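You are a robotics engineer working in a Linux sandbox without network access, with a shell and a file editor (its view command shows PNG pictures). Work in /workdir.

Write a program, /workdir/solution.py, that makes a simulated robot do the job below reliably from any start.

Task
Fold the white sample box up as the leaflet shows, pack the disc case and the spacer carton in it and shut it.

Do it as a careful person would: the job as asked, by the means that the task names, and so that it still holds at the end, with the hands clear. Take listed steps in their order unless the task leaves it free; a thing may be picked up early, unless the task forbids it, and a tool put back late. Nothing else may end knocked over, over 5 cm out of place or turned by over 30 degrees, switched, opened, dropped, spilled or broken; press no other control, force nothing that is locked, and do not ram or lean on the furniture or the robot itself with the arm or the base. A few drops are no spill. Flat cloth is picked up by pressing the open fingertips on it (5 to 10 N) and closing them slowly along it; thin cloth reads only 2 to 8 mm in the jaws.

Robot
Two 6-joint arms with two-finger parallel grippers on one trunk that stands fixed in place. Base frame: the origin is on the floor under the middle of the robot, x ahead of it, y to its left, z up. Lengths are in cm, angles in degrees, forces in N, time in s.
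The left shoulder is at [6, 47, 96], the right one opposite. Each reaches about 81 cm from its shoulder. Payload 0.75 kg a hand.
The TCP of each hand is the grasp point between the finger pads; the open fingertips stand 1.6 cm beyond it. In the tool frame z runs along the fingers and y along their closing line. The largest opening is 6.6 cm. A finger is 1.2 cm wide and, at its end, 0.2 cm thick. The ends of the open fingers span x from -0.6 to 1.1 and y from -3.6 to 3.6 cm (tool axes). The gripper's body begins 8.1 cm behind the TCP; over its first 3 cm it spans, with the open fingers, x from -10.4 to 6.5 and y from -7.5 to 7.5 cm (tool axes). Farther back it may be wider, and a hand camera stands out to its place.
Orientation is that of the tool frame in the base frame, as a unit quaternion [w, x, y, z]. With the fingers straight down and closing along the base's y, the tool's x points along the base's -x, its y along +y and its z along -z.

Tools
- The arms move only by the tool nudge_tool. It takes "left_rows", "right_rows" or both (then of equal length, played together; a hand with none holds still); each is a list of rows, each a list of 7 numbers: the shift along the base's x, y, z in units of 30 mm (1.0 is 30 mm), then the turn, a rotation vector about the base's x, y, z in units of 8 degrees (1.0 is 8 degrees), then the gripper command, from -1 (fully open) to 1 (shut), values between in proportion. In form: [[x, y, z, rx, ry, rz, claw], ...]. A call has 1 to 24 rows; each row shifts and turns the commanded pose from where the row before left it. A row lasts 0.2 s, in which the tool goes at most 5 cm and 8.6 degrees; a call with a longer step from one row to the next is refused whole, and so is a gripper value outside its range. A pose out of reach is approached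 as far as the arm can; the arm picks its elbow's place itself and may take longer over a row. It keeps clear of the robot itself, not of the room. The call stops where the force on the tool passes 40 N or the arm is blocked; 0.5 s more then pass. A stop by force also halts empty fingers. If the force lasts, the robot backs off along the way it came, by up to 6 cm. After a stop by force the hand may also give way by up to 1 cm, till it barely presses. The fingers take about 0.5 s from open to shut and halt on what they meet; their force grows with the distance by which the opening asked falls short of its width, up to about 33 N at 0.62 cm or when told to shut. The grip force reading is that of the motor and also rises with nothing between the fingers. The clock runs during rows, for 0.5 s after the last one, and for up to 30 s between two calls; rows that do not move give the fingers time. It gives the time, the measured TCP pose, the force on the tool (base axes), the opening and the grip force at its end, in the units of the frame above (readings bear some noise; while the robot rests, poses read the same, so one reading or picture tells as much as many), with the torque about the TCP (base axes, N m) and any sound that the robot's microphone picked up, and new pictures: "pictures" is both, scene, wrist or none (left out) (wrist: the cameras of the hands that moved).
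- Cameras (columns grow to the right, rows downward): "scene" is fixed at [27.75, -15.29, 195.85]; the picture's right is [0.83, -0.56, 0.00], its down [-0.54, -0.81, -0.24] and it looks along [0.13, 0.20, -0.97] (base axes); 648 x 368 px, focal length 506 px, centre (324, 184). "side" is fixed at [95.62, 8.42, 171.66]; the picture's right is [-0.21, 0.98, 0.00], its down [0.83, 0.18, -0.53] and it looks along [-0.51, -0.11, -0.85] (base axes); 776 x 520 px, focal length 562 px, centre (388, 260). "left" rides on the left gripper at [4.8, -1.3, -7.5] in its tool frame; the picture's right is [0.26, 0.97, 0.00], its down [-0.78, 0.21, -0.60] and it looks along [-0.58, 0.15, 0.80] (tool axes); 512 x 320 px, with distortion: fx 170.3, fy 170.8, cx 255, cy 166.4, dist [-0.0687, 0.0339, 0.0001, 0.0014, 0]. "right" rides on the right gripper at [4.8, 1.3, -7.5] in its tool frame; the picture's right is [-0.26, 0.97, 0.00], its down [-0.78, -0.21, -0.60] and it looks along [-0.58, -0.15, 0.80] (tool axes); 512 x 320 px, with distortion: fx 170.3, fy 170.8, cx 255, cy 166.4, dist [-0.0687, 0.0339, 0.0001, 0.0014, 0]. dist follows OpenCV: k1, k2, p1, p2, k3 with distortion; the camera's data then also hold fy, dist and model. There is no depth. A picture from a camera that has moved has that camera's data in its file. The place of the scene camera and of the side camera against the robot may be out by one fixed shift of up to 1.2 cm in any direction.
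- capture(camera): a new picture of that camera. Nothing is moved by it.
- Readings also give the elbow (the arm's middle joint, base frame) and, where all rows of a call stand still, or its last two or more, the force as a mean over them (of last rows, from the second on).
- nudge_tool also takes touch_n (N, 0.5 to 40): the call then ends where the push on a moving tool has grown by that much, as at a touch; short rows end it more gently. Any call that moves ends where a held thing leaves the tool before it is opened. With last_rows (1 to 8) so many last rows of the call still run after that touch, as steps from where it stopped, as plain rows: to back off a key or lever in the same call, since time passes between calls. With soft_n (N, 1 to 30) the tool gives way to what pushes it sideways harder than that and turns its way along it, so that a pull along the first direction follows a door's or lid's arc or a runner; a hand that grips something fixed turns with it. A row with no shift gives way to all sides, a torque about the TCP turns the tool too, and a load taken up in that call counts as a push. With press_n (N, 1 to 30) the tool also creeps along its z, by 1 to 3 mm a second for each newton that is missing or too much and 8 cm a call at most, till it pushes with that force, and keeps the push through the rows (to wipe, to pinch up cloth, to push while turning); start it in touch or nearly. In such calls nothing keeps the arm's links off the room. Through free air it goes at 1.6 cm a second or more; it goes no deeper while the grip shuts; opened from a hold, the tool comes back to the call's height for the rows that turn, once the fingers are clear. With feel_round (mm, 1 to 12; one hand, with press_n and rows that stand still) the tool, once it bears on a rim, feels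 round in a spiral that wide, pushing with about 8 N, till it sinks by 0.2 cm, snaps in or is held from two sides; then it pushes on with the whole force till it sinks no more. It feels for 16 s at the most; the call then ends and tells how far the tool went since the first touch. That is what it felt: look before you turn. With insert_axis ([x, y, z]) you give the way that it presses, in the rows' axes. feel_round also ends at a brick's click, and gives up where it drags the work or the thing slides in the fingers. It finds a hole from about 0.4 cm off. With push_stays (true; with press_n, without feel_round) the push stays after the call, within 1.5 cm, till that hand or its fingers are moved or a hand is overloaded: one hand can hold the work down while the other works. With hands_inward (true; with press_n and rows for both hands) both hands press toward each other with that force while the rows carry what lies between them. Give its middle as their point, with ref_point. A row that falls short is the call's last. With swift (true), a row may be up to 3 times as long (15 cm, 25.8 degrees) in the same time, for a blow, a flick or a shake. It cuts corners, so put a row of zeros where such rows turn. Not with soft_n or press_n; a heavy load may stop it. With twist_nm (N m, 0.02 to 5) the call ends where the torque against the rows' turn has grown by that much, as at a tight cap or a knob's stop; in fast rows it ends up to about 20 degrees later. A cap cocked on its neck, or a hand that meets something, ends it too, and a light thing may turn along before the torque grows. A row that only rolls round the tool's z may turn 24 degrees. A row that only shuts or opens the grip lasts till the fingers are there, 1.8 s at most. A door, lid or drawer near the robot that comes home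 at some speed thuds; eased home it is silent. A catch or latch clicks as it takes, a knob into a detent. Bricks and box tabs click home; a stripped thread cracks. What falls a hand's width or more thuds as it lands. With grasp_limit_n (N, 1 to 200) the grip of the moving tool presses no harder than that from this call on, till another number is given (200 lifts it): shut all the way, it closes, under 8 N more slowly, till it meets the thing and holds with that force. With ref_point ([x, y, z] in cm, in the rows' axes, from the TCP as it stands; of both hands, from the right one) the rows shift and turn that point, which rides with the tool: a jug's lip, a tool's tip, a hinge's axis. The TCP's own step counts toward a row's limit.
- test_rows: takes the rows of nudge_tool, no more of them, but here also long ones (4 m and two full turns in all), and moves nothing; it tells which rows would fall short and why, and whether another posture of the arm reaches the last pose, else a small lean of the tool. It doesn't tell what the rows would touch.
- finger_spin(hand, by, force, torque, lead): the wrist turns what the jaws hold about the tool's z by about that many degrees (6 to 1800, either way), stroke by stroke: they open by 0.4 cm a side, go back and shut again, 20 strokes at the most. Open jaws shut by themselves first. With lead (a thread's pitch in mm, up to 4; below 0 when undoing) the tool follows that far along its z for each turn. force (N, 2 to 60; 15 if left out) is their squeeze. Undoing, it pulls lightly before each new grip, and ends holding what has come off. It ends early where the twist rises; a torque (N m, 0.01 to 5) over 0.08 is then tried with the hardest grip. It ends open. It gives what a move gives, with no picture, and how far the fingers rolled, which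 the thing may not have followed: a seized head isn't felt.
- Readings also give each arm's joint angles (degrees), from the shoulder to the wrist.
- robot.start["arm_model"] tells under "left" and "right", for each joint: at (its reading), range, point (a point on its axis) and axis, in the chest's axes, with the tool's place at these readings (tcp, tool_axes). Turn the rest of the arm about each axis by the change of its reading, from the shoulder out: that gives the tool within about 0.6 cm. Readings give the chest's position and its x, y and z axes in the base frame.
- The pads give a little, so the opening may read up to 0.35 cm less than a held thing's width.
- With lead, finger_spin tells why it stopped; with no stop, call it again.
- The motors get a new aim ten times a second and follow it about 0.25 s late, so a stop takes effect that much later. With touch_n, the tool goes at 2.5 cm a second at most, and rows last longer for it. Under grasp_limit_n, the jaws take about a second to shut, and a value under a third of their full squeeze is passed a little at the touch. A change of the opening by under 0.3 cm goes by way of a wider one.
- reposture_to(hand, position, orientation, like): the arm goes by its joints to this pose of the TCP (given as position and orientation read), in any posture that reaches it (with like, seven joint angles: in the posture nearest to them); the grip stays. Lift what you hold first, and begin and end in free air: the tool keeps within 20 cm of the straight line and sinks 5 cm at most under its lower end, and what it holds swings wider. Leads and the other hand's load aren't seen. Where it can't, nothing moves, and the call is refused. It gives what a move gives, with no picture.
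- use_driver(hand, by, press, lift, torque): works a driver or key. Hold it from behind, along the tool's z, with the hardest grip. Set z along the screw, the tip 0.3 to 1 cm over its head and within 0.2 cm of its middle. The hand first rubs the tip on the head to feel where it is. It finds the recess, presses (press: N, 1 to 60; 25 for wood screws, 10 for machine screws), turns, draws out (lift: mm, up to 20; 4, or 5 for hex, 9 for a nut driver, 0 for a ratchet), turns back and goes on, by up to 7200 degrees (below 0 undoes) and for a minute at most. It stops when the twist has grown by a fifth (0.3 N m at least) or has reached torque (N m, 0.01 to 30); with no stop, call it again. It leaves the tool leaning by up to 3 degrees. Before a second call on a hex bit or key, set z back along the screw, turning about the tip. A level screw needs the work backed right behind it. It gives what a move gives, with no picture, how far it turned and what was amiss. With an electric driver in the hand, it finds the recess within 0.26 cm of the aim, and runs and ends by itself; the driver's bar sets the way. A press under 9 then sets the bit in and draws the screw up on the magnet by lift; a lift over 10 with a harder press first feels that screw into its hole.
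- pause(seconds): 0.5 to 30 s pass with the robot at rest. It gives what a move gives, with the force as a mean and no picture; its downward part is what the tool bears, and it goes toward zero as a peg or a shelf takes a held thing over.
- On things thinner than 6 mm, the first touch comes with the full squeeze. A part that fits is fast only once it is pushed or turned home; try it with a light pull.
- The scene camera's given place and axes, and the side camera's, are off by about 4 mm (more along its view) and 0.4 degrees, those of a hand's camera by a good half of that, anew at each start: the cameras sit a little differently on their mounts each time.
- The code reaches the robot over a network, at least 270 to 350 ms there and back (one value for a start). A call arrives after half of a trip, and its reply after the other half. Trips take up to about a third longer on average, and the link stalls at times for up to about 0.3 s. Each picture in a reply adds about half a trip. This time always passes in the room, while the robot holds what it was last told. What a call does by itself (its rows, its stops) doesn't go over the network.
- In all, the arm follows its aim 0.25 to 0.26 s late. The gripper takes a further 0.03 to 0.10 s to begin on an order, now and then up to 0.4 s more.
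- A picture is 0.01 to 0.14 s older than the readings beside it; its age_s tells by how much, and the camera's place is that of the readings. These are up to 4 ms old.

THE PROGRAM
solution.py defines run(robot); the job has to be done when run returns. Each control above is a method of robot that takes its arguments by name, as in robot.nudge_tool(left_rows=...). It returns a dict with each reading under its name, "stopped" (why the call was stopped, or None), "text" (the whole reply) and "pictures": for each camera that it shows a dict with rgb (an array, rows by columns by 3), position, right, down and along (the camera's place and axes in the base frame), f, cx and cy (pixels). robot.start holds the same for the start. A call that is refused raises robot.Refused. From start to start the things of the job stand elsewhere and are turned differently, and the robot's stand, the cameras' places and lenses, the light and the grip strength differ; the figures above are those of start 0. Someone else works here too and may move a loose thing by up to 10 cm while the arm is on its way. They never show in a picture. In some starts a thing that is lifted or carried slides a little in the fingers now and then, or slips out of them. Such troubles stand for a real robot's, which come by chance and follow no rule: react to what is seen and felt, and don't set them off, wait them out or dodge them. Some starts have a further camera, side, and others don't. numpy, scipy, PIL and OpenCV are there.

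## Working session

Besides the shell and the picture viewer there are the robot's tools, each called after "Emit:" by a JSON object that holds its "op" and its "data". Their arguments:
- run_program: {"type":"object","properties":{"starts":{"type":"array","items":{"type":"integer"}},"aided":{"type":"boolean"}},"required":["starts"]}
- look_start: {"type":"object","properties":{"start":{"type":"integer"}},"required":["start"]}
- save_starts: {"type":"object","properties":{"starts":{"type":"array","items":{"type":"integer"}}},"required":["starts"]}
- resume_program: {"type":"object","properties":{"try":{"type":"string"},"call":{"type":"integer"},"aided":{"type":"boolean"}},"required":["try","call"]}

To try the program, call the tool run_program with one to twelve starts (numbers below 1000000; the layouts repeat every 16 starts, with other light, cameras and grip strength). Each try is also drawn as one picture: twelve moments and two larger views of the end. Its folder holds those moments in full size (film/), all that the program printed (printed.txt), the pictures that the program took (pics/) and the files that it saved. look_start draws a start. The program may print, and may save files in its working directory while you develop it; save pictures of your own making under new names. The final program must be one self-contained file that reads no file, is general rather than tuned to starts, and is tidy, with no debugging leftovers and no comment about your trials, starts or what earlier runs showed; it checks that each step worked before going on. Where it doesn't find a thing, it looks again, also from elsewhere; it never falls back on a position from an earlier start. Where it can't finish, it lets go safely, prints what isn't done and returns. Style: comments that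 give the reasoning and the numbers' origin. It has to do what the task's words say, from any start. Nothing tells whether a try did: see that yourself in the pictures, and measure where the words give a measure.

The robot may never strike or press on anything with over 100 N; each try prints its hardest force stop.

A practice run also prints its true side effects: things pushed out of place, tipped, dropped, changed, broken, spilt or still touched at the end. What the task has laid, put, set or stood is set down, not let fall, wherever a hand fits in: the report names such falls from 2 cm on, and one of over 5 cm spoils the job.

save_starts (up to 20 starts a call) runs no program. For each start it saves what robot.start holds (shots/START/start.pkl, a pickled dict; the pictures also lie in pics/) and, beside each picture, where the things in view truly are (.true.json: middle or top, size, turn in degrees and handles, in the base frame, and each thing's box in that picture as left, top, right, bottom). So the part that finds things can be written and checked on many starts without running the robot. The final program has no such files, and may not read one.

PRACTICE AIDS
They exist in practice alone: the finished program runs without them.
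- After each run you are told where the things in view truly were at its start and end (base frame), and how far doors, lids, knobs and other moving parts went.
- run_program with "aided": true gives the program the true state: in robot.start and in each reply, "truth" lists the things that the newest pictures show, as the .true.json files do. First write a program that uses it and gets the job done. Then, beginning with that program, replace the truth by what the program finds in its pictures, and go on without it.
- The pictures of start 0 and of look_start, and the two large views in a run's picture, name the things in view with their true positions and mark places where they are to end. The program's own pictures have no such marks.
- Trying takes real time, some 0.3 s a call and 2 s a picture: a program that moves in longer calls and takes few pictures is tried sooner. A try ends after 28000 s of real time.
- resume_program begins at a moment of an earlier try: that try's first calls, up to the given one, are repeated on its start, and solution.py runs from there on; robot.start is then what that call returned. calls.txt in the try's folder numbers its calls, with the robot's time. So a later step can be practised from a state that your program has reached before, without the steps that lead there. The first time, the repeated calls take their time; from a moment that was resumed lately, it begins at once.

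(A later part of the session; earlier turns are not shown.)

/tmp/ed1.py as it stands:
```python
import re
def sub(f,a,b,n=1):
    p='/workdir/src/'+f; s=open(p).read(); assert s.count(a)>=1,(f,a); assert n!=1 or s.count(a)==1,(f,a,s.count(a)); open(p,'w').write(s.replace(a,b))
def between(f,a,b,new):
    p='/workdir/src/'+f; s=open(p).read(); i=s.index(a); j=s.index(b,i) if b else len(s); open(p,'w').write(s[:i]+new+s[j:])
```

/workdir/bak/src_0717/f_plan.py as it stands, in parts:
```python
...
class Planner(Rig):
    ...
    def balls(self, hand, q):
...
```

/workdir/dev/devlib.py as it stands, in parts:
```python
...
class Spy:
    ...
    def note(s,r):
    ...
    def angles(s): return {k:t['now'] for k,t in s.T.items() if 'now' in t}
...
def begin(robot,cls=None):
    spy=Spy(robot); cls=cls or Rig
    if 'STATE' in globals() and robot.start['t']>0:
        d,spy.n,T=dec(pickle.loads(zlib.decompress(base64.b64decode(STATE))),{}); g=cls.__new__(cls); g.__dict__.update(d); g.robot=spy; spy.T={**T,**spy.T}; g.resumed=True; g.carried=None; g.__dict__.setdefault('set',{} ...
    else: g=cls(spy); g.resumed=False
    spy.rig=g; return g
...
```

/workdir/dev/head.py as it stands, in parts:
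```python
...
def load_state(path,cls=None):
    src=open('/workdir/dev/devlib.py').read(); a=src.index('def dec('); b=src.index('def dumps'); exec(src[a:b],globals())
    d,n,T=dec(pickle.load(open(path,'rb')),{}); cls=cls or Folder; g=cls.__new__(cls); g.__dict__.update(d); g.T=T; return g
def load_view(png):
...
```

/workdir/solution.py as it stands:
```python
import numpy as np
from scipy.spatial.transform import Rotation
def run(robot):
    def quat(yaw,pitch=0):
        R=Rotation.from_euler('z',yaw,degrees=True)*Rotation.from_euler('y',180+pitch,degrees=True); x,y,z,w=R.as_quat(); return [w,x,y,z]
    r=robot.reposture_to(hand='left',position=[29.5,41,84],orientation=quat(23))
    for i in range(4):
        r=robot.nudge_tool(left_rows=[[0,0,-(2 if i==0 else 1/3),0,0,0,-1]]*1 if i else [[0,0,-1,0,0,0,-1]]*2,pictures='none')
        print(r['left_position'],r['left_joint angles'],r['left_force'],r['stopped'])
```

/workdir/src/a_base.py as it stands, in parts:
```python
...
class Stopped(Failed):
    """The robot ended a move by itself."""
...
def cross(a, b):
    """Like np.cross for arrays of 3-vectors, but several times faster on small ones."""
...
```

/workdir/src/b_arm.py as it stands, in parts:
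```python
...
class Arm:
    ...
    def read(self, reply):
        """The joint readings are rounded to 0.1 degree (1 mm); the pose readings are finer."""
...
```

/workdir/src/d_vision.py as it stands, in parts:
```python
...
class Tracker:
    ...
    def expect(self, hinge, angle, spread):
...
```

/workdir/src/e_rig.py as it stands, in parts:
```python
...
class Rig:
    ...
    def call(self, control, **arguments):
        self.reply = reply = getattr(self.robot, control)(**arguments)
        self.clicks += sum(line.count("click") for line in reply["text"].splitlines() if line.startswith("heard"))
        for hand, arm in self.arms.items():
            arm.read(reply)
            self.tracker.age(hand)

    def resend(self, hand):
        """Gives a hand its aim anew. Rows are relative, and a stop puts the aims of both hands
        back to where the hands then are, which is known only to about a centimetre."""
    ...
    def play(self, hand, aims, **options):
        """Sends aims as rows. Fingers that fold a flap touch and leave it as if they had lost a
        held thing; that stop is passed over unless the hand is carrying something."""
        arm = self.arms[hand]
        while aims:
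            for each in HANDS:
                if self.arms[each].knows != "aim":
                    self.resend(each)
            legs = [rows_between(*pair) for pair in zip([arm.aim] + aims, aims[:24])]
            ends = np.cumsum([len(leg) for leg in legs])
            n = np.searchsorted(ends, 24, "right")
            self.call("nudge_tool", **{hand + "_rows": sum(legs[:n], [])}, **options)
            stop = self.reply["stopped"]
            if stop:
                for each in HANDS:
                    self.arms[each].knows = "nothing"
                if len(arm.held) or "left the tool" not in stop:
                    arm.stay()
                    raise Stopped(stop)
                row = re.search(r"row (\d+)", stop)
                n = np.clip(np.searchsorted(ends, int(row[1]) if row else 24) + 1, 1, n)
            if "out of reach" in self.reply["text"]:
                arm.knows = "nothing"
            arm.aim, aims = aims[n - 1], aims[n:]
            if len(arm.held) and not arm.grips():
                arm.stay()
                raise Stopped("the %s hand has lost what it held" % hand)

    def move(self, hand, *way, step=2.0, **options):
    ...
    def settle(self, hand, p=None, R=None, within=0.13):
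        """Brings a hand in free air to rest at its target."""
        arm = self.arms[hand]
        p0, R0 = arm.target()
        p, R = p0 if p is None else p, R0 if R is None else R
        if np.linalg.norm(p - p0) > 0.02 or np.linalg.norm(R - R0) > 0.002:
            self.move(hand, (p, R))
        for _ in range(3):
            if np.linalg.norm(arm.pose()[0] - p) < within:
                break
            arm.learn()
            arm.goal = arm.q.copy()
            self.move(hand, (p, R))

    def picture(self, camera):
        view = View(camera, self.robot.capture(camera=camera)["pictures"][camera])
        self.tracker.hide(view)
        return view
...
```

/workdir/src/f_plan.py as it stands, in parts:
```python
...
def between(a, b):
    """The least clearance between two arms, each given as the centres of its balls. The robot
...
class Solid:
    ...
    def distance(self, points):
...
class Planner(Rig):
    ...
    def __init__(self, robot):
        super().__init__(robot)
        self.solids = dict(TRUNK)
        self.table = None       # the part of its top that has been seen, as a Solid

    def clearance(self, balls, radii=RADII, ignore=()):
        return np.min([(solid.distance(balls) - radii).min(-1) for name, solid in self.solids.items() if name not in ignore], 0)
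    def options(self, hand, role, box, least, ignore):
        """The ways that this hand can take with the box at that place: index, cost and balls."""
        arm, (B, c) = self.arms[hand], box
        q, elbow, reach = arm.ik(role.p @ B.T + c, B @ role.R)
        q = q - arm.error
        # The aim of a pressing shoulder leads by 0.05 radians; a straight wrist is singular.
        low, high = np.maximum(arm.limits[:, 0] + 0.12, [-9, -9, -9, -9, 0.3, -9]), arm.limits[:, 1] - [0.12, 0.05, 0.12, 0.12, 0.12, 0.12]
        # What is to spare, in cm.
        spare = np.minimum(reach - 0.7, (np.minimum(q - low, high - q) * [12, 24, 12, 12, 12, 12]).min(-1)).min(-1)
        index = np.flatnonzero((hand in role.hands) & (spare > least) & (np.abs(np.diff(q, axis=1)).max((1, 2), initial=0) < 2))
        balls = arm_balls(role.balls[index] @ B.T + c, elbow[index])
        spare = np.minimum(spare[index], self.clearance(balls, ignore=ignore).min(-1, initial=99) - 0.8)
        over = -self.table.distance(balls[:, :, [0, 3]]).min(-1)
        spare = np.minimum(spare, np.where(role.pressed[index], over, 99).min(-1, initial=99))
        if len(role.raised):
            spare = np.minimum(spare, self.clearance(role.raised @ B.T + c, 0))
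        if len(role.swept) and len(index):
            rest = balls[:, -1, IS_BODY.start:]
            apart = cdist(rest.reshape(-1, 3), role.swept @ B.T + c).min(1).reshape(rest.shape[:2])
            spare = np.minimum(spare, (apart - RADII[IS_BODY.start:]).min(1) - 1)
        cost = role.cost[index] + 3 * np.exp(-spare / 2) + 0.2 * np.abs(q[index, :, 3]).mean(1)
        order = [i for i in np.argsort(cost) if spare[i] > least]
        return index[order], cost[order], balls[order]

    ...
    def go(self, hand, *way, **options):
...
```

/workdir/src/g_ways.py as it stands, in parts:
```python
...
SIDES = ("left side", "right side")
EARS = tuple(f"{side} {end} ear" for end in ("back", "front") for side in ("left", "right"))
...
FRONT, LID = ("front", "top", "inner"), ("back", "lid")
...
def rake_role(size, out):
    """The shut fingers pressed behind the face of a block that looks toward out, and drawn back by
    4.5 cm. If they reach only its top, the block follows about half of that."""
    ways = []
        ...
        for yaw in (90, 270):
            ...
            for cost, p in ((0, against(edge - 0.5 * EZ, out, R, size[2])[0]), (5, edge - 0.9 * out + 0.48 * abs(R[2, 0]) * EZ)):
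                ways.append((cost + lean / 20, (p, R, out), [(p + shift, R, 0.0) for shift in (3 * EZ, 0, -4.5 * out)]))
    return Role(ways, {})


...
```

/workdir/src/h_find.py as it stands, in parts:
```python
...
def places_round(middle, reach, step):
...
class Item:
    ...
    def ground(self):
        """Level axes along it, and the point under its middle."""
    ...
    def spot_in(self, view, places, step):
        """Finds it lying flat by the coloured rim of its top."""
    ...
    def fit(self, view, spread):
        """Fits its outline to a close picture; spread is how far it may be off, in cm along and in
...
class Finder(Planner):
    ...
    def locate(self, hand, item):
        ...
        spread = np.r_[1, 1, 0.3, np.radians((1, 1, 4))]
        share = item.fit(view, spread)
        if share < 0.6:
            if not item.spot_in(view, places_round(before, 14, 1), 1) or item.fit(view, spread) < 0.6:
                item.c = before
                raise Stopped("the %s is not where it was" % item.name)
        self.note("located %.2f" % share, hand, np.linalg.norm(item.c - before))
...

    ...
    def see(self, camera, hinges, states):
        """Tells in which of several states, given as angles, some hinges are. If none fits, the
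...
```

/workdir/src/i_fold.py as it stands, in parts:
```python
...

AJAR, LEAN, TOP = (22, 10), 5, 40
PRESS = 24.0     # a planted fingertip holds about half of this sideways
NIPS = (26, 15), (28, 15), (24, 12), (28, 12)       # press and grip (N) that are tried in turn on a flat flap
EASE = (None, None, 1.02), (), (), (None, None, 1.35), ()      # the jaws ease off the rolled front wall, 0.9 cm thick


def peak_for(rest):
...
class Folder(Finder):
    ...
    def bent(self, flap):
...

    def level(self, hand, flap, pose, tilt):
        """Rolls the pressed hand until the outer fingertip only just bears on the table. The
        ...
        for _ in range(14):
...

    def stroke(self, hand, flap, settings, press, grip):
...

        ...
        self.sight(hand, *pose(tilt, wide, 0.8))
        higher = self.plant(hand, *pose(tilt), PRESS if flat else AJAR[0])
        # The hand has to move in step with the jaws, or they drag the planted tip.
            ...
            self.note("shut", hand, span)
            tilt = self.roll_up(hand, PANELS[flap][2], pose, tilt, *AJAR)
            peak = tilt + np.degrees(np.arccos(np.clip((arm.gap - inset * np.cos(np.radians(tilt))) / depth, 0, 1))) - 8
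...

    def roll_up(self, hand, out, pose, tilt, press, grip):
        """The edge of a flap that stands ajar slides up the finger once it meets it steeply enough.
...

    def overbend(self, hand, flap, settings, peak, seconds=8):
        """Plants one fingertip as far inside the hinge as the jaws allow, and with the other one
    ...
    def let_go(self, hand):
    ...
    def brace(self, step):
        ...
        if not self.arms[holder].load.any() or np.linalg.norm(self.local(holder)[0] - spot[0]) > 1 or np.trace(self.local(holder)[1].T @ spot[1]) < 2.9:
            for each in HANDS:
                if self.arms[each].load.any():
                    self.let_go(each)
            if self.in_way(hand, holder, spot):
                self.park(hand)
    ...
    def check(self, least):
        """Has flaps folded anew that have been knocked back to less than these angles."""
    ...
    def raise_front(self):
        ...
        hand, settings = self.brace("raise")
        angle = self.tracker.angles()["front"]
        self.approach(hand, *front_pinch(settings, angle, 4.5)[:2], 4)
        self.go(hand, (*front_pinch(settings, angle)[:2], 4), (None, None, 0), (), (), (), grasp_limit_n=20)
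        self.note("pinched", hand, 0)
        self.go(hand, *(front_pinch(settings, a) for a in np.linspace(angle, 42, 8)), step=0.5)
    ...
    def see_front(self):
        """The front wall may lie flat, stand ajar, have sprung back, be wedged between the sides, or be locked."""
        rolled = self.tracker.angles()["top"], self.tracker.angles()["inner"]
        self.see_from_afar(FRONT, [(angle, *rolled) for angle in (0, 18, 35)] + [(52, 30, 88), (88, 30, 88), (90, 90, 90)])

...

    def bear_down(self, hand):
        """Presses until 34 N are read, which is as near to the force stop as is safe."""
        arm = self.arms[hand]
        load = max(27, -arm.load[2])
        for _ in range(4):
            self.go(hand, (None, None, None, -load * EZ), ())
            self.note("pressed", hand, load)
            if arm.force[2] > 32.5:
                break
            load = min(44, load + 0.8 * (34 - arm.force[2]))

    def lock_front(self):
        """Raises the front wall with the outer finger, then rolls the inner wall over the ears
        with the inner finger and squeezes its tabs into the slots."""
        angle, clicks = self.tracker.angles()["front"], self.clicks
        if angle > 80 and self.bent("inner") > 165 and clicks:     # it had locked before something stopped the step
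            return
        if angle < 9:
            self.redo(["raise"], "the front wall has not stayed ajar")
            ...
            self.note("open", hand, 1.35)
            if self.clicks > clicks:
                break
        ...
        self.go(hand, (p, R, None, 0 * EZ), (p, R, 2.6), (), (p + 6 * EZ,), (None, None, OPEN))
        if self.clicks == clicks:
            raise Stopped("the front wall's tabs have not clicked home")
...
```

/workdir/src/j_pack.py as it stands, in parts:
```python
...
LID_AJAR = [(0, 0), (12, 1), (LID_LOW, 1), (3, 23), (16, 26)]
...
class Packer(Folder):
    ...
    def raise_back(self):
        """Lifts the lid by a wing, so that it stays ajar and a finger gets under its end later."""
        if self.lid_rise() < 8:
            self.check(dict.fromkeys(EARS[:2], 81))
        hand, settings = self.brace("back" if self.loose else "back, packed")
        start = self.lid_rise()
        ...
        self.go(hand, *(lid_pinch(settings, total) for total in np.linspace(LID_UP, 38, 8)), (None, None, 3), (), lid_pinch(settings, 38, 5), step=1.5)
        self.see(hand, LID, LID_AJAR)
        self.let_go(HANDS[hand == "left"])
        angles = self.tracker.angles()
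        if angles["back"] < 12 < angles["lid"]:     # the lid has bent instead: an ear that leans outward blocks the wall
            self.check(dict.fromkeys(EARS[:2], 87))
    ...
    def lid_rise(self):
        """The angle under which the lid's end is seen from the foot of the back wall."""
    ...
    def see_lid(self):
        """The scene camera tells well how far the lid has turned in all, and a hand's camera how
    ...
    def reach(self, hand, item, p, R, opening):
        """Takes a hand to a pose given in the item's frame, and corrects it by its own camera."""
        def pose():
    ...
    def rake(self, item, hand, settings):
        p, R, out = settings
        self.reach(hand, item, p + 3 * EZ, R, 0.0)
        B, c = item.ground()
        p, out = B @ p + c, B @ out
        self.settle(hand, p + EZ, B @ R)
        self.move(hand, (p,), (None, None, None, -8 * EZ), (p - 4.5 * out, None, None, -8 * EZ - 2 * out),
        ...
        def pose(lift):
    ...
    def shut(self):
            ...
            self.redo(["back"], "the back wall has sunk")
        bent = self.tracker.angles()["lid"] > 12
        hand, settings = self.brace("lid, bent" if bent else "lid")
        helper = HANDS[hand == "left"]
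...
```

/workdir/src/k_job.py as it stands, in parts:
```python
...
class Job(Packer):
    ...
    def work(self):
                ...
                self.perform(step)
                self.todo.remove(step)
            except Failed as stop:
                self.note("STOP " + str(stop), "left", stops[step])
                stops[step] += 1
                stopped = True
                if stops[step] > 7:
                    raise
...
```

```bash
cd /workdir; grep " seen \|measured" runs/095_start166/out.txt | awk -F'#' '$2+0>=1130 && $2+0<=1240' | cut -c1-70; cp -r src bak/src_1400; cat > /tmp/e10.py <<'EOF'
exec(open('/tmp/ed1.py').read())
# aims
sub('e_rig.py','''            arm.read(reply)
            self.tracker.age(hand)
''','''            arm.read(reply)
            self.tracker.age(hand)
            if reply["stopped"]:
                arm.knows = "nothing"
''')
sub('e_rig.py','''            for each in HANDS:
                if self.arms[each].knows != "aim":
                    self.resend(each)
''','''            for each in HANDS * 3:      # a resend can itself be stopped, which undoes the other one
                if self.arms[each].knows != "aim":
                    self.resend(each)
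''')
sub('e_rig.py','''            if stop:
                for each in HANDS:
                    self.arms[each].knows = "nothing"
                if len''','''            if stop:
                if len''')
sub('e_rig.py','''            arm.goal = arm.q.copy()
            self.move(hand, (p, R))

    def picture''','''            arm.goal = arm.q.copy()
            self.move(hand, (p, R))
        if np.linalg.norm(arm.pose()[0] - p) > 0.6:     # more than friction explains: the aim is not what it is believed to be
            arm.knows, arm.trim = "nothing", 0 * arm.trim

    def picture''')
# items
sub('h_find.py','''        share = item.fit(view, spread)
        if share < 0.6:
            if not item.spot_in(view, places_round(before, 14, 1), 1) or item.fit(view, spread) < 0.6:
                item.c = before
''','''        share = item.fit(view, spread)
        if share < 0.6:     # it lies too far off for that, or is seen so slantwise that part of its rim has no colour
            if not item.spot_in(view, places_round(before, 14, 1), 1) or item.fit(view, spread) < 0.35:
                item.c = before
''')
sub('j_pack.py','''        self.reach(hand, item, p + 3 * EZ, R, 0.0)
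        B, c = item.ground()
        p, out = B @ p + c, B @ out
        self.settle''','''        self.reach(hand, item, p + 3 * EZ, R, OPEN)      # shut fingers would hide it from the camera
        B, c = item.ground()
        p, out = B @ p + c, B @ out
        self.move(hand, (None, None, 0), (), ())
        self.settle''')
sub('g_ways.py','''[(p + shift, R, 0.0) for shift in (3 * EZ, 0, -4.5 * out)]))''','''[(p + 3 * EZ, R, OPEN), (p, R, 0.0), (p - 4.5 * out, R, 0.0)]))''')
# variety after stops, table's edge
sub('f_plan.py','''        self.table = None       # the part of its top that has been seen, as a Solid
''','''        self.table = None       # the part of its top that has been seen, as a Solid
        self.doubt = 0          # blurs the costs, so that a step that keeps stopping is tried in other ways
''')
sub('f_plan.py','''0.2 * np.abs(q[index, :, 3]).mean(1)
''','''0.2 * np.abs(q[index, :, 3]).mean(1)
        cost += self.doubt * self.tracker.rng.random(len(cost))
''')
sub('f_plan.py','''        over = -self.table.distance(balls[:, :, [0, 3]]).min(-1)
''','''        # A press that leans by 20 degrees still has to meet the table, or it tips the box over the edge.
        over = -self.table.distance(balls[:, :, [0, 3]]).min(-1) - 0.36 * role.p[index, :, 2]
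''')
sub('k_job.py','''                self.todo.remove(step)
''','''                self.todo.remove(step)
                self.doubt = 0
''')
sub('k_job.py','''                stops[step] += 1
                stopped = True
''','''                self.doubt, stopped = stops[step], True
                stops[step] += 1
''')
# front wall
between('i_fold.py','''    def bear_down(self, hand):''','''    def lock_front''','''    def bear_down(self, hand):
        """Presses until over 30 N are read. Much more would risk the force stop, as the reading
        jumps by 3 N from one call to the next."""
        arm = self.arms[hand]
        load = max(26, -arm.load[2])
        for _ in range(4):
            self.go(hand, (None, None, None, -load * EZ), ())
            self.note("pressed", hand, load)
            if arm.force[2] > 30:
                break
            load += min(4, 0.7 * (33 - arm.force[2]))

''')
sub('i_fold.py','''        angle, clicks = self.tracker.angles()["front"], self.clicks
        if angle > 80 and self.bent("inner") > 165 and clicks:     # it had locked before something stopped the step
            return
''','''        angle = self.tracker.angles()["front"]
        if angle < 75:      # else its tabs may have clicked before something stopped the step
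            self.clicks = 0
''')
sub('i_fold.py','''            if self.clicks > clicks:''','''            if self.clicks:''')
between('i_fold.py','''        if self.clicks == clicks:''',None,'''        self.see(hand, FRONT, [SPRUNG, LOCKED])
        if not self.clicks or self.tracker.angles()["front"] < 75:
            raise Stopped("the front wall has not locked")
        for hinge in FRONT + SIDES + EARS[2:]:
            self.tracker.expect(hinge, 90, 0.7)
''')
sub('i_fold.py','''[(52, 30, 88), (88, 30, 88), (90, 90, 90)])''','''[SPRUNG, WEDGED, LOCKED])''')
sub('i_fold.py','''        """The front wall may lie flat, stand ajar, have sprung back, be wedged between the sides, or be locked."""
''','')
between('i_fold.py','AJAR, LEAN, TOP','EASE =','''PRESS = 24.0     # a planted fingertip holds about half of this sideways
NIPS = (26, 15), (28, 15), (24, 12), (28, 12)       # press and grip (N) that are tried in turn on a flat flap
# Angles of the front wall's three hinges after it has been rolled: sprung back, stuck between the sides, and home.
SPRUNG, WEDGED, LOCKED = (52, 30, 88), (88, 30, 88), (90, 90, 90)
''')
sub('i_fold.py','PRESS if flat else AJAR[0])','PRESS if flat else 22)')
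sub('i_fold.py','pose, tilt, *AJAR)','pose, tilt)')
between('i_fold.py','    def roll_up(','    def overbend','''    def roll_up(self, hand, out, pose, tilt, press=22, grip=10, top=40):
        """The edge of a flap that stands ajar slides up the finger once it meets it steeply enough.
        So the jaws shut on as long as they can, and the hand rolls on whenever they stall, up to
        the tilt top. It leans against the edge, so that the table's friction carries what the
        planted tip cannot; under a harder grip that tip would slip all the same."""
        arm, force = self.arms[hand], press
        self.go(hand, (*pose(tilt, arm.gap), None, -force * EZ - 5 * out))
        while tilt < top - 2:
            gap = arm.gap
            force = np.clip(force + 0.6 * (press - arm.force[2]), 12, 30)
            load = -force * EZ - 5 * out * (gap > 3)
            arm.twist = self.tracker.box()[0] @ (force * gap / 2 * cross(out, EZ))
            if gap < arm.opening + 0.25 and gap > 1.8:
                end = max(1.2, gap - 1.2)
                self.go(hand, *((*pose(tilt, g + 0.3), g, load) for g in ((gap + end) / 2, end)), (), (), grasp_limit_n=grip)
            else:
                tilts = np.linspace(tilt, top if gap < 1.8 else min(top, tilt + 9), 12 if gap < 1.8 else 5)[1:]
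                self.go(hand, *((*pose(t, gap), max(1.2, gap - 0.9), load) for t in tilts), grasp_limit_n=grip)
                tilt = tilts[-1]
            self.note("roll", hand, tilt)
        return tilt

''')
# back wall
sub('j_pack.py','''        if self.lid_rise() < 8:
            self.check(dict.fromkeys(EARS[:2], 81))
''','''        if self.lid_rise() > 22:        # it had risen before something stopped the step
            return
        if self.lid_rise() < 8:
            self.check(dict.fromkeys(EARS[:2], 81))
''')
sub('j_pack.py','''        bent = self.tracker.angles()["lid"] > 12
''','''        bent = self.tracker.angles()["lid"] > 18
''')
EOF
python3 /tmp/e10.py; sed -n '/def lock_front/,$p' src/i_fold.py | grep -v self.note; grep -n "doubt" dev/devlib.py
```

```text
#1130 measured right wing guess 92 seen 95.8+-0.7 true 97.1; fit 0.83 
#1134 measured left back ear guess 86 seen 87.1+-2.0 true 85.4; right 
#1146 measured left side guess 89 seen 90.8+-0.6 true 90.8; fit 0.81 1
   #1164 seen 17 26 0.7 gap 3.03 g0 F [-1.  1. -0.] miss [ 0.    0.06 
    def lock_front(self):
        """Raises the front wall with the outer finger, then rolls the inner wall over the ears
        with the inner finger and squeezes its tabs into the slots."""
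        angle = self.tracker.angles()["front"]
        if angle < 75:      # else its tabs may have clicked before something stopped the step
            self.clicks = 0
        if angle < 9:
            self.redo(["raise"], "the front wall has not stayed ajar")
        hand, settings, (helper, (top, R)) = self.brace("front")
        u, z = spoke(5.9, angle)
        self.approach(hand, *front_pose(settings, u + 1.2, z + HOVER, 32, OPEN))
        self.go(hand, front_pose(settings, u + 1.2, max(z - 0.8, 0.5), 32, OPEN))
        self.settle(hand)
        self.go(hand, *(front_lift(settings, a) for a in np.arange(angle - 5, 70, 6)), step=0.7, grasp_limit_n=25)
        self.push(hand, [front_lift(settings, a) for a in (76, 82, 84, 84)], 4)
        self.push(hand, [front_roll(settings, a) for a in (70, 85, 100, 110, 120, 130, 140, 150, 160, 170, 180)], 4)
        self.go(hand, (None, None, 0), (), (), ())
        for hinge, angle in (("front", 90), ("top", 55), ("inner", 124)):
            self.tracker.expect(hinge, angle, 1)
        self.let_go(helper)
        self.approach(helper, top + 3.5 * EZ, R, 0)
        self.go(helper, (top + 0.8 * EZ,))
        self.go(helper, (top,))
        # The inner wall only slides down while the jaws ease off. A light press brings its tabs
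        # to the floor, the squeeze then draws them over the slots, and a hard press snaps them in.
        for _ in range(3):
            self.go(helper, (None, None, None, -15 * EZ), (), step=0.3)
            self.go(hand, *EASE)
            self.arms[hand].goal = self.arms[hand].q.copy()
            self.go(hand, (front_roll(settings, 180)[0], None, 1.35), (None, None, 0), (), (), (), grasp_limit_n=200)
            if self.arms[hand].gap > 0.92:      # the tabs drag on the floor too hard for the grip
                self.go(helper, (None, None, None, -5 * EZ), (), ())
            self.bear_down(helper)
            self.go(hand, *EASE)
            if self.clicks:
                break
        self.go(hand, (None, None, 0), (), (), ())      # once more, for the second tab
        self.bear_down(helper)
        self.go(hand, *EASE)
        self.let_go(helper)
        p, R, _ = front_roll(settings, 180)
        self.go(hand, (p, R, None, 0 * EZ), (p, R, 2.6), (), (p + 6 * EZ,), (None, None, OPEN))
        self.see(hand, FRONT, [SPRUNG, LOCKED])
        if not self.clicks or self.tracker.angles()["front"] < 75:
            raise Stopped("the front wall has not locked")
        for hinge in FRONT + SIDES + EARS[2:]:
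            self.tracker.expect(hinge, 90, 0.7)
```

```bash
cd /workdir; cat > /tmp/e11.py <<'EOF'
exec(open('/tmp/ed1.py').read())
sub('j_pack.py','''        if self.lid_rise() > 22:        #''','''        if self.tracker.angles()["back"] > 18:      #''')
sub('j_pack.py','''        self.see(hand, LID, LID_AJAR)
        self.let_go(HANDS[hand == "left"])
''','''        self.let_go(HANDS[hand == "left"])
        self.see_lid()
''')
EOF
python3 /tmp/e11.py; sed -i "s/g.__dict__.setdefault('clicks',0);/g.__dict__.setdefault('clicks',0); g.doubt=0;/" dev/devlib.py; sed -i "s/g.__dict__.update(d); g.T=T;/g.__dict__.update(d); g.T=T; g.doubt=0;/" dev/head.py; cp dev/e_full.py dev/e.py; dev/build.sh; (OMP_NUM_THREADS=1 timeout 550 python3 dev/dry.py all 15 1 3 10 5 6 7 8 > /tmp/d1.txt 2>&1 &  OMP_NUM_THREADS=1 timeout 550 python3 dev/dry.py all 0 2 4 9 11 12 13 14 > /tmp/d2.txt 2>&1; wait); cat /tmp/d1.txt /tmp/d2.txt | sed -E 's/\([-0-9., ]+\)//g'; timeout 400 python3 dev/fake.py 1 2>&1 | tail -3
```

```text
15: <disc r ->67,-20,0 a5> <spac r ->59,-30,15 a6> [left side: l 40,-4,10 n7] [left wing: r 38,-8,-4 n4] <disc r > <spac r > 9s
1: <disc r ->63,-30,15 a7> [left back ear: r 41,-8,16 n6] [front: r 37,2,30 n1] [tuck: r 49,0,44 n3] [back: l 35,-2,9 n2] <disc r > <rake spac r 1 46> <rake spac r 1 38> <rake spac r 0 38> <rake spac r 0 25> <spac r > 13s
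3: <disc r ->67,-20,15 a4> [left back ear: l 41,-0,9 n6] [front: r 37,6,23 n2] [left wing: r 43,-0,9 n4] <disc r > <rake spac l 1 38> <spac l ->65,16,135 a3> <spac l > 13s
10: <disc r ->67,-28,60 a8> [left back ear: l 40,0,8 n6] [front: r 38,6,22 n2] [left wing: r 46,0,22 n4] <disc r > <rake spac r 1 46> <rake spac r 1 38> <spac r ->63,-14,0 a1> <spac r > 12s
5: [left side: l 40,-1,6 n7] [front: l 40,-1,-1 n6] <disc r > <spac r > 8s
6: <disc r ->67,-28,60 a8> <spac r ->65,-16,15 a3> [left side: l 39,10,51 n2] [right back ear: l 31,4,23 n1] [left front ear: l 41,4,37 n1] [right front ear: l 37,2,30 n4] [tuck: r 49,-2,44 n3] [back: l 35,-2,9 n2] <disc r > <spac r > 14s
7: <disc r ->67,-24,45 a6> <spac l ->29,66,75 a25> [left back ear: l 42,-2,10 n6] [front: r 38,6,24 n2] [left wing: r 46,-2,17 n4] <disc r > [spacer carton: r 46,2,10 n2] <spac l > 19s
8: [left side: l 41,12,-16 n7] [raise: l 41,4,-9 n6] [disc case: l 41,2,-2 n2] <disc r > <spac r > 7s
0: <disc r ->63,-18,75 a3> [left side: l 40,13,36 n2] [right back ear: l 40,1,8 n1] [left front ear: r 44,7,29 n1] [right front ear: l 42,1,22 n3] [front: r 38,7,22 n2] [left wing: r 44,-1,8 n4] <disc r > <spac l ->63,12,135 a1> [spacer carton: r 44,1,8 n2] <spac l > 13s
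2: <disc r ->67,-28,30 a7> <spac l ->35,50,150 a10> [left back ear: l 40,-1,10 n6] [front: r 38,7,24 n2] [left wing: r 46,5,24 n4] <disc r > <spac l > 20s
4: <spac r ->61,-32,0 a8> [left back ear: r 38,-4,16 n2] [left front ear: r 42,-4,23 n4] [front: r 36,-2,23 n1] [left wing: r 34,-12,-12 n3] <disc l ->63,12,150 a0> [disc case: r 36,-8,-5 n2] <disc l > <spac r > 23s
9: [inner: l 42,2,42 n3] [tuck: r 48,2,28 n5] <disc r > <spac r > [lid, bent: r 48,2,21 n2] 9s
11: <disc r ->37,-32,0 a8> [right front ear: l 41,-1,0 n9] <disc r > <spac r > 1s
12: [left side: r 40,-5,9 n7] [left wing: r 42,-5,2 n4] <disc r > <spac r > 6s
13: [right side: l 41,-3,-4 n12] <disc r > <spac r > 3s
14: <disc r ->25,-32,0 a8> [right back ear: r 43,-4,6 n11] <disc r > <spac r > 4s
ls 45 rs 44 [41,-8,16] lbe 22 rbe 16 lfe 16 rfe 16 inner 46 raise 13 [37,2,30] front 58 [49,0,44] tuck 42 lw 34 rw 34 [35,0,9] back 30 dc 15 sc 51 lid 32
   #585 heard click
```

```bash
cd /workdir; ls src dev; wc -l src/*; cat dev/build.sh; cat dev/e_full.py; grep -n "self.note\|self.found\|self.lack\|self.last\|self.score\|self.leaflet" src/*.py | cut -c1-170
```

```text
dev:
a.png
ajar
att
b.png
ba.py
build.sh
common.py
devlib.py
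dry.py
e.py
e_full.py
err.pkl
fake.py
fit.py
fit2.py
fit3.py
fit4.py
flat.py
fr.py
geom.py
head.py
hist.py
kin.py
last
last.sh
lib0.py
m0.png
m1.png
m2.png
mkset.py
mont.py
o.txt
one
probe.py
ratchet.py
rect.py
rect2.py
rock.py
set062.pkl
sh
show.sh
step
stops.py
strokes.py
t1.py
t10.py
t11.py
t12.py
t13.py
t14.py
t15.py
t16.py
t17.py
t18.py
t19.py
t2.py
t20.py
t21.py
t22.py
t22.sh
t23.py
t24.py
t3.py
t4.py
t5.py
t6.py
t7.py
t8.py
t9.py
tips.py
trial.py
views.pkl
vis0.py

src:
a_base.py
b_arm.py
c_box.py
d_vision.py
e_rig.py
f_plan.py
g_ways.py
h_find.py
i_fold.py
j_pack.py
k_job.py
    63 src/a_base.py
   176 src/b_arm.py
   129 src/c_box.py
   374 src/d_vision.py
   118 src/e_rig.py
   184 src/f_plan.py
   313 src/g_ways.py
   341 src/h_find.py
   469 src/i_fold.py
   299 src/j_pack.py
   119 src/k_job.py
  2585 total
#!/bin/bash
# build.sh [statefile]
cd /workdir; cat src/[a-y]_*.py dev/devlib.py dev/common.py dev/e.py > solution.py
if [ -n "$1" ]; then python -c "
import sys,zlib,base64
print('STATE=%r'%base64.b64encode(zlib.compress(open(sys.argv[1],'rb').read())).decode())" $1 >> solution.py; fi
python -c "import ast;ast.parse(open('solution.py').read())"
_perform=Job.perform
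def perform(g,step):
    save(g,step.replace(' ','_'),True); n=g.robot.n; print('==== #%d'%n,step); _perform(g,step); DONE.append('%s %d'%(''.join(w[0] for w in step.split()) if ' ' in step else step,g.robot.n-n))
Job.perform=perform
_reloc=Folder.relocate
def reloc(g,*a,**k):
    r=_reloc(g,*a,**k); DONE.append('[%.0f,%.0f,%.0f]'%(*g.tracker.x[:2],np.degrees(g.tracker.x[3])) if r else '[no]'); return r
Folder.relocate=reloc
_rec=Job.recover
def rec(g,step):
    DONE.append('STOP@%d'%g.robot.n); _rec(g,step)
Job.recover=rec
DONE=[]
LIMIT=1800
class Enough(Exception): pass
_call=Rig.call
def call(g,*a,**k):
    if g.robot.n>LIMIT: raise Enough('limit')
    return _call(g,*a,**k)
Rig.call=call
def run(robot):
    g=None
    try:
        g=setup(robot,Job); g.work()
    except (Failed,Enough) as e: print('FAILED #%d'%g.robot.n if g else 'FAILED',e)
    except Exception:
        import traceback; print(traceback.format_exc()[-190:])
        print(traceback.format_exc()); print(traceback.format_exc()[-190:])
    finally:
        builtins.print(' '.join(DONE)); flush(1)
src/d_vision.py:325:        self.last = uv, found, z
src/d_vision.py:352:            fits.append((self.merit + bonus(), self.x, self.P, self.share, self.count, self.last, case))
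src/d_vision.py:353:        _, self.x, self.P, self.share, self.count, self.last, case = max(fits, key=lambda fit: fit[0])
src/f_plan.py:172:        self.lack = least
src/h_find.py:79:        self.score = score
src/h_find.py:120:        self.last = uv, found, z
src/h_find.py:138:        self.leaflet_score = 0
src/h_find.py:203:        if score > max(1.25, self.leaflet_score):
src/h_find.py:204:            self.leaflet_score = score
src/h_find.py:205:            self.leaflet = c, yaw
src/h_find.py:208:        return self.leaflet_score > 1.4
src/h_find.py:247:        self.note("located %.2f" % share, hand, np.linalg.norm(item.c - before))
src/h_find.py:296:        self.note("seen " + " ".join("%.0f" % self.tracker.angles()[hinge] for hinge in hinges), "left", self.tracker.share)
src/h_find.py:329:        if not any(map(self.spot_leaflet, self.views())) and not self.leaflet_score:
src/h_find.py:337:        self.leaflet_score -= 0.15
src/i_fold.py:77:        self.found = most
src/i_fold.py:91:        self.note("drawn", hand, self.found)
src/i_fold.py:147:        self.note("planted %.2f" % higher, hand, force)
src/i_fold.py:160:            self.note("level %.2f" % outer, hand, tilt)
src/i_fold.py:185:            self.note("shut", hand, span)
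src/i_fold.py:190:            self.note("shut", hand, span)
src/i_fold.py:217:                self.note("tilt", hand, tilt)
src/i_fold.py:242:            self.note("roll", hand, tilt)
src/i_fold.py:272:        self.note("over", hand, peak)
src/i_fold.py:274:        self.note("held", hand, peak)
src/i_fold.py:324:            self.note("push", hand, np.linalg.norm(arm.load))
src/i_fold.py:390:        self.note("pinched", hand, 0)
src/i_fold.py:392:        self.note("raised", hand, 50)
src/i_fold.py:412:            self.note("pressed", hand, load)
src/i_fold.py:430:        self.note("beside", hand, 0)
src/i_fold.py:432:        self.note("lift", hand, 70)
src/i_fold.py:436:        self.note("squeezed", hand, 0)
src/i_fold.py:448:            self.note("open", hand, 1.35)
src/i_fold.py:451:            self.note("squeezed", hand, 0)
src/i_fold.py:456:            self.note("open", hand, 1.35)
src/j_pack.py:36:        self.note("pinched", hand, 0)
src/j_pack.py:41:            self.note("lid", hand, totals[-1])
src/j_pack.py:173:        self.note("down", hand, 0)
src/j_pack.py:175:        self.note("gripped", hand, 0)
src/j_pack.py:199:        self.note("in hand %.2f" % share, hand, 0)
src/j_pack.py:206:        self.note("set", hand, 0)
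src/j_pack.py:255:            self.note("low", hand, 52)
src/j_pack.py:262:            self.note("over", hand, 143)
src/j_pack.py:279:            self.note("hover", hand, 162)
src/j_pack.py:286:            self.note("in", hand, 171.5)
src/j_pack.py:289:            self.note("pressed", hand, 0)
src/k_job.py:102:                self.note("STOP " + str(stop), "left", stops[step])
```

```bash
cd /workdir; cp dev/e_full.py dev/e.py; dev/build.sh; cp -r src bak/src_1358; wc solution.py
```

```text
  2733  18668 144330 solution.py
```

Emit:
{"op": "run_program", "data": {"starts": [182,183,185,186,187,188,191,192,193,194,195,196], "aided": true}}

```text
start 182: the program ran to its end; ended at 2407 s after 1155 calls; force stops 2, the hardest at 50 N; side effects: none; picture: runs/098_start182/film.png
truly, at the start (base frame, cm): white sample box middle [32.9, 11.7, 74.1], turned 30.0 degrees; disc case middle [50.7, -14.5, 75.1], turned 130.0 degrees; white sample box inside top [32.9, 11.9, 74.3], turned 30.0 degrees; spacer carton middle [61.1, -4.0, 75.1], turned 173.0 degrees; white sample box left front ear middle [28.7, -4.3, 74.1], turned to -0.0 degrees (shut 90.0, open 0.0); white sample box inner wall middle [41.7, -3.4, 74.1], turned to -0.0 degrees (shut 90.0, open 0.0); white sample box wall top middle [40.3, -0.9, 74.1], turned to -0.0 degrees (shut 90.0, open 0.0); white sample box front wall middle [38.8, 1.6, 74.1], turned to -0.0 degrees (shut 90.0, open 0.0); white sample box left side middle [22.8, 5.9, 74.1], turned to 0.0 degrees (shut 90.0, open 0.0); white sample box left back ear middle [17.0, 16.0, 74.1], turned to 0.0 degrees (shut 90.0, open 0.0); white sample box back wall middle [27.1, 21.9, 74.1], turned to -0.0 degrees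 (shut 90.0, open 0.0); white sample box right front ear middle [49.0, 7.4, 74.1], turned to -0.0 degrees (shut 90.0, open 0.0); white sample box right side middle [43.1, 17.6, 74.1], turned to 0.0 degrees (shut 90.0, open 0.0); white sample box right back ear middle [37.2, 27.7, 74.1], turned to 0.0 degrees (shut 90.0, open 0.0); white sample box lid middle [21.4, 31.6, 74.1], turned to 0.0 degrees (shut 90.0, open 0.0); white sample box right lid wing middle [30.5, 37.2, 74.1], turned to 0.0 degrees (shut 90.0, open 0.0)
truly, at the end (base frame, cm): white sample box middle [32.9, -0.6, 74.1], turned 5.0 degrees; disc case middle [32.6, 3.0, 75.4], turned 6.0 degrees; white sample box inside top [32.9, -0.5, 74.3], turned 5.0 degrees; spacer carton middle [33.2, -3.6, 75.4], turned 6.0 degrees; leaflet middle [57.9, 29.7, 87.3], turned -45.0 degrees; white sample box wall top middle [33.7, -9.4, 79.2], turned to 91.4 degrees (shut 90.0, open 0.0); white sample box left front ear middle [27.5, -10.0, 76.7], turned to 89.6 degrees (shut 90.0, open 0.0); white sample box front wall middle [33.7, -9.8, 76.7], turned to 89.4 degrees (shut 90.0, open 0.0); white sample box inner wall middle [33.7, -9.1, 76.7], turned to 87.8 degrees (shut 90.0, open 0.0); white sample box lid flap middle [33.6, -8.6, 76.8], turned to 86.4 degrees (shut 90.0, open 0.0); white sample box back wall middle [32.0, 8.6, 76.7], turned to 87.6 degrees (shut 90.0, open 0.0); white sample box right front ear middle [39.9, -8.9, 76.7], turned to 89.6 degrees (shut 90.0, open 0.0); white sample box right back ear middle [38.3, 8.8, 76.7], turned to 89.5 degrees (shut 90.0, open 0.0)
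truly, parts that move: white sample box left front ear turns from 90 (shut) to 0 (open) degrees: -0 at the start, -77.3 to 152.6 on the way, 89.6 at the end; white sample box inner wall turns from 90 (shut) to 0 (open) degrees: -0 at the start, -0 to 120.9 on the way, 87.8 at the end; white sample box wall top turns from 90 (shut) to 0 (open) degrees: -0 at the start, -0.5 to 94 on the way, 91.4 at the end; white sample box front wall turns from 90 (shut) to 0 (open) degrees: -0 at the start, -0.3 to 90.5 on the way, 89.4 at the end; white sample box left side turns from 90 (shut) to 0 (open) degrees: 0 at the start, 0 to 162.1 on the way, 89.7 at the end; white sample box left back ear turns from 90 (shut) to 0 (open) degrees: 0 at the start, -77.7 to 157.9 on the way, 89.5 at the end; white sample box back wall turns from 90 (shut) to 0 (open) degrees: -0 at the start, -2.1 to 90.5 on the way, 87.6 at the end; white sample box right front ear turns from 90 (shut) to 0 (open) degrees: -0 at the start, -77.9 to 156.5 on the way, 89.6 at the end
STOP@43 rs 117 [38,-4,19] [42,-3,28] ls 145 lbe 23 [39,-5,22] rbe 34 [43,-7,21] lfe 32 rfe 24 inner 127 raise 17 [41,2,41] front 68 [49,2,47] tuck 113 lw 108 rw 76 [33,-1,5] back 39 dc 36 sc 31 lid 40
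   #1153 seen 89 92 0.9 gap 6.61 g0 F [ 1. -2.  1.] miss [-0.04 -0.22 -0.04] LFE=90 inner=88 top=91 front=89 LS=90 LBE=90 back=88 RFE=90 RS=91 RBE=90 lid=93 RW=90 tuck=86 LW=95 box 32.9 -0.6 0

start 183: the program ran to its end; ended at 2499 s after 1204 calls; force stops 1, the hardest at 44 N; side effects: none; picture: runs/098_start183/film.png
truly, at the start (base frame, cm): white sample box middle [37.6, 20.0, 74.1], turned 59.0 degrees; disc case middle [53.0, -5.6, 75.1], turned -59.0 degrees; white sample box inside top [37.5, 20.1, 74.3], turned 59.0 degrees; spacer carton middle [61.5, 8.3, 75.1], turned 128.0 degrees; white sample box back wall middle [27.6, 26.1, 74.1], turned to -0.0 degrees (shut 90.0, open 0.0); white sample box right side middle [43.7, 30.1, 74.1], turned to 0.0 degrees (shut 90.0, open 0.0); white sample box right back ear middle [33.7, 36.1, 74.1], turned to 0.0 degrees (shut 90.0, open 0.0); white sample box left side middle [31.6, 10.0, 74.1], turned to 0.0 degrees (shut 90.0, open 0.0); white sample box left back ear middle [21.6, 16.1, 74.1], turned to 0.0 degrees (shut 90.0, open 0.0); white sample box front wall middle [47.7, 14.0, 74.1], turned to -0.0 degrees (shut 90.0, open 0.0); white sample box lid middle [18.0, 31.9, 74.1], turned to 0.0 degrees (shut 90.0, open 0.0); white sample box wall top middle [50.1, 12.5, 74.1], turned to -0.0 degrees (shut 90.0, open 0.0); leaflet middle [50.7, 47.8, 87.3], turned -47.0 degrees; white sample box right front ear middle [53.7, 24.0, 74.1], turned to -0.0 degrees (shut 90.0, open 0.0); white sample box left front ear middle [41.6, 4.0, 74.1], turned to -0.0 degrees (shut 90.0, open 0.0); white sample box right lid wing middle [23.2, 41.2, 74.1], turned to 0.0 degrees (shut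 90.0, open 0.0)
truly, at the end (base frame, cm): white sample box middle [46.5, -0.9, 74.1], turned 22.0 degrees; disc case middle [44.8, 2.7, 75.4], turned 22.0 degrees; white sample box inside top [46.4, -0.7, 74.3], turned 22.0 degrees; spacer carton middle [47.7, -3.5, 75.4], turned -158.0 degrees; leaflet middle [50.7, 47.8, 87.3], turned -47.0 degrees; white sample box left front ear middle [44.0, -11.4, 76.7], turned to 89.6 degrees (shut 90.0, open 0.0)
truly, parts that move: white sample box back wall turns from 90 (shut) to 0 (open) degrees: -0 at the start, -2 to 90.5 on the way, 87.7 at the end; white sample box right side turns from 90 (shut) to 0 (open) degrees: 0 at the start, 0 to 162 on the way, 89.7 at the end; white sample box right back ear turns from 90 (shut) to 0 (open) degrees: 0 at the start, -77.2 to 157.9 on the way, 89.5 at the end; white sample box left side turns from 90 (shut) to 0 (open) degrees: 0 at the start, 0 to 162 on the way, 89.6 at the end; white sample box left back ear turns from 90 (shut) to 0 (open) degrees: 0 at the start, -77.4 to 155 on the way, 89.5 at the end; white sample box front wall turns from 90 (shut) to 0 (open) degrees: -0 at the start, -0.3 to 90.5 on the way, 89.5 at the end; white sample box lid turns from 90 (shut) to 0 (open) degrees: 0 at the start, -1.1 to 94.5 on the way, 94.4 at the end; white sample box wall top turns from 90 (shut) to 0 (open) degrees: -0 at the start, -0.2 to 94 on the way, 92.3 at the end
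[no] [no] [39,12,47] ls 143 rs 111 lbe 19 [40,1,7] rbe 32 lfe 19 rfe 28 [36,2,28] inner 134 raise 24 STOP@646 raise 23 front 42 [46,1,20] tuck 109 lw 126 rw 111 back 27 dc 30 sc 32 lid 40
   #1202 seen 88 94 1.0 gap 6.61 g0 F [1. 0. 1.] miss [ 0.06  0.01 -0.07] back=88 RS=90 RBE=90 LS=90 LBE=90 front=90 lid=94 top=92 RFE=90 LFE=90 RW=96 LW=90 inner=87 tuck=85 box 46.5 -0.9 0

start 185: the program ran to its end; ended at 2180 s after 1076 calls; force stops 1, the hardest at 40 N; side effects: none; picture: runs/098_start185/film.png
truly, at the start (base frame, cm): white sample box middle [39.9, 0.0, 74.1], turned -7.0 degrees; disc case middle [37.9, -31.0, 75.1], turned -148.0 degrees; white sample box inside top [39.9, 0.2, 74.3], turned -7.0 degrees; spacer carton middle [52.0, -32.1, 75.1], turned -54.0 degrees; white sample box left side middle [28.3, 1.5, 74.1], turned to -0.0 degrees (shut 90.0, open 0.0); white sample box back wall middle [41.3, 11.7, 74.1], turned to -0.0 degrees (shut 90.0, open 0.0); white sample box left back ear middle [29.7, 13.0, 74.1], turned to 0.0 degrees (shut 90.0, open 0.0); white sample box front wall middle [38.5, -11.6, 74.1], turned to -0.0 degrees (shut 90.0, open 0.0); white sample box left front ear middle [26.9, -10.2, 74.1], turned to -0.0 degrees (shut 90.0, open 0.0); white sample box wall top middle [38.1, -14.5, 74.1], turned to -0.0 degrees (shut 90.0, open 0.0); white sample box right side middle [51.5, -1.4, 74.1], turned to 0.0 degrees (shut 90.0, open 0.0); white sample box inner wall middle [37.8, -17.3, 74.1], turned to -0.0 degrees (shut 90.0, open 0.0); white sample box right back ear middle [52.9, 10.2, 74.1], turned to 0.0 degrees (shut 90.0, open 0.0); white sample box right front ear middle [50.1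, -13.0, 74.1], turned to -0.0 degrees (shut 90.0, open 0.0); white sample box lid middle [42.7, 22.8, 74.1], turned to 0.0 degrees (shut 90.0, open 0.0); white sample box left lid wing middle [32.1, 24.4, 74.1], turned to 0.0 degrees (shut 90.0, open 0.0)
truly, at the end (base frame, cm): white sample box middle [46.7, 0.1, 74.1], turned 29.0 degrees; disc case middle [44.7, 3.7, 75.4], turned 28.0 degrees; white sample box inside top [46.6, 0.2, 74.3], turned 29.0 degrees; spacer carton middle [48.3, -2.3, 75.4], turned -150.0 degrees
truly, parts that move: white sample box left side turns from 90 (shut) to 0 (open) degrees: -0 at the start, -0 to 162.1 on the way, 90.4 at the end; white sample box back wall turns from 90 (shut) to 0 (open) degrees: -0 at the start, -1.4 to 90.5 on the way, 87.4 at the end; white sample box left back ear turns from 90 (shut) to 0 (open) degrees: 0 at the start, -77.7 to 154.8 on the way, 89.5 at the end; white sample box front wall turns from 90 (shut) to 0 (open) degrees: -0 at the start, -0.3 to 90.6 on the way, 89.4 at the end; white sample box left front ear turns from 90 (shut) to 0 (open) degrees: -0 at the start, -77.3 to 153.2 on the way, 89.6 at the end; white sample box wall top turns from 90 (shut) to 0 (open) degrees: -0 at the start, -0.8 to 92.7 on the way, 90.4 at the end; white sample box right side turns from 90 (shut) to 0 (open) degrees: 0 at the start, 0 to 161.6 on the way, 90.6 at the end; white sample box inner wall turns from 90 (shut) to 0 (open) degrees: -0 at the start, -0 to 154.9 on the way, 88.8 at the end
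ls 119 rs 168 lbe 19 rbe 20 lfe 19 rfe 25 [40,2,35] inner 130 raise 23 front 44 [47,2,27] tuck 125 lw 85 rw 103 back 29 dc 29 sc 32 lid 38
   #1066 seen 88 90 1.0 gap 6.60 g0 F [-1.  0.  0.] miss [-0.15 -0.04  0.03] LS=90 back=87 LBE=90 front=89 LFE=90 top=90 RS=91 inner=89 RBE=90 RFE=90 lid=90 LW=90 tuck=89 RW=95 box 46.7 0.1 0

start 186: the program ran to its end; ended at 2408 s after 1222 calls; force stops 1, the hardest at 40 N; side effects: none; picture: runs/098_start186/film.png
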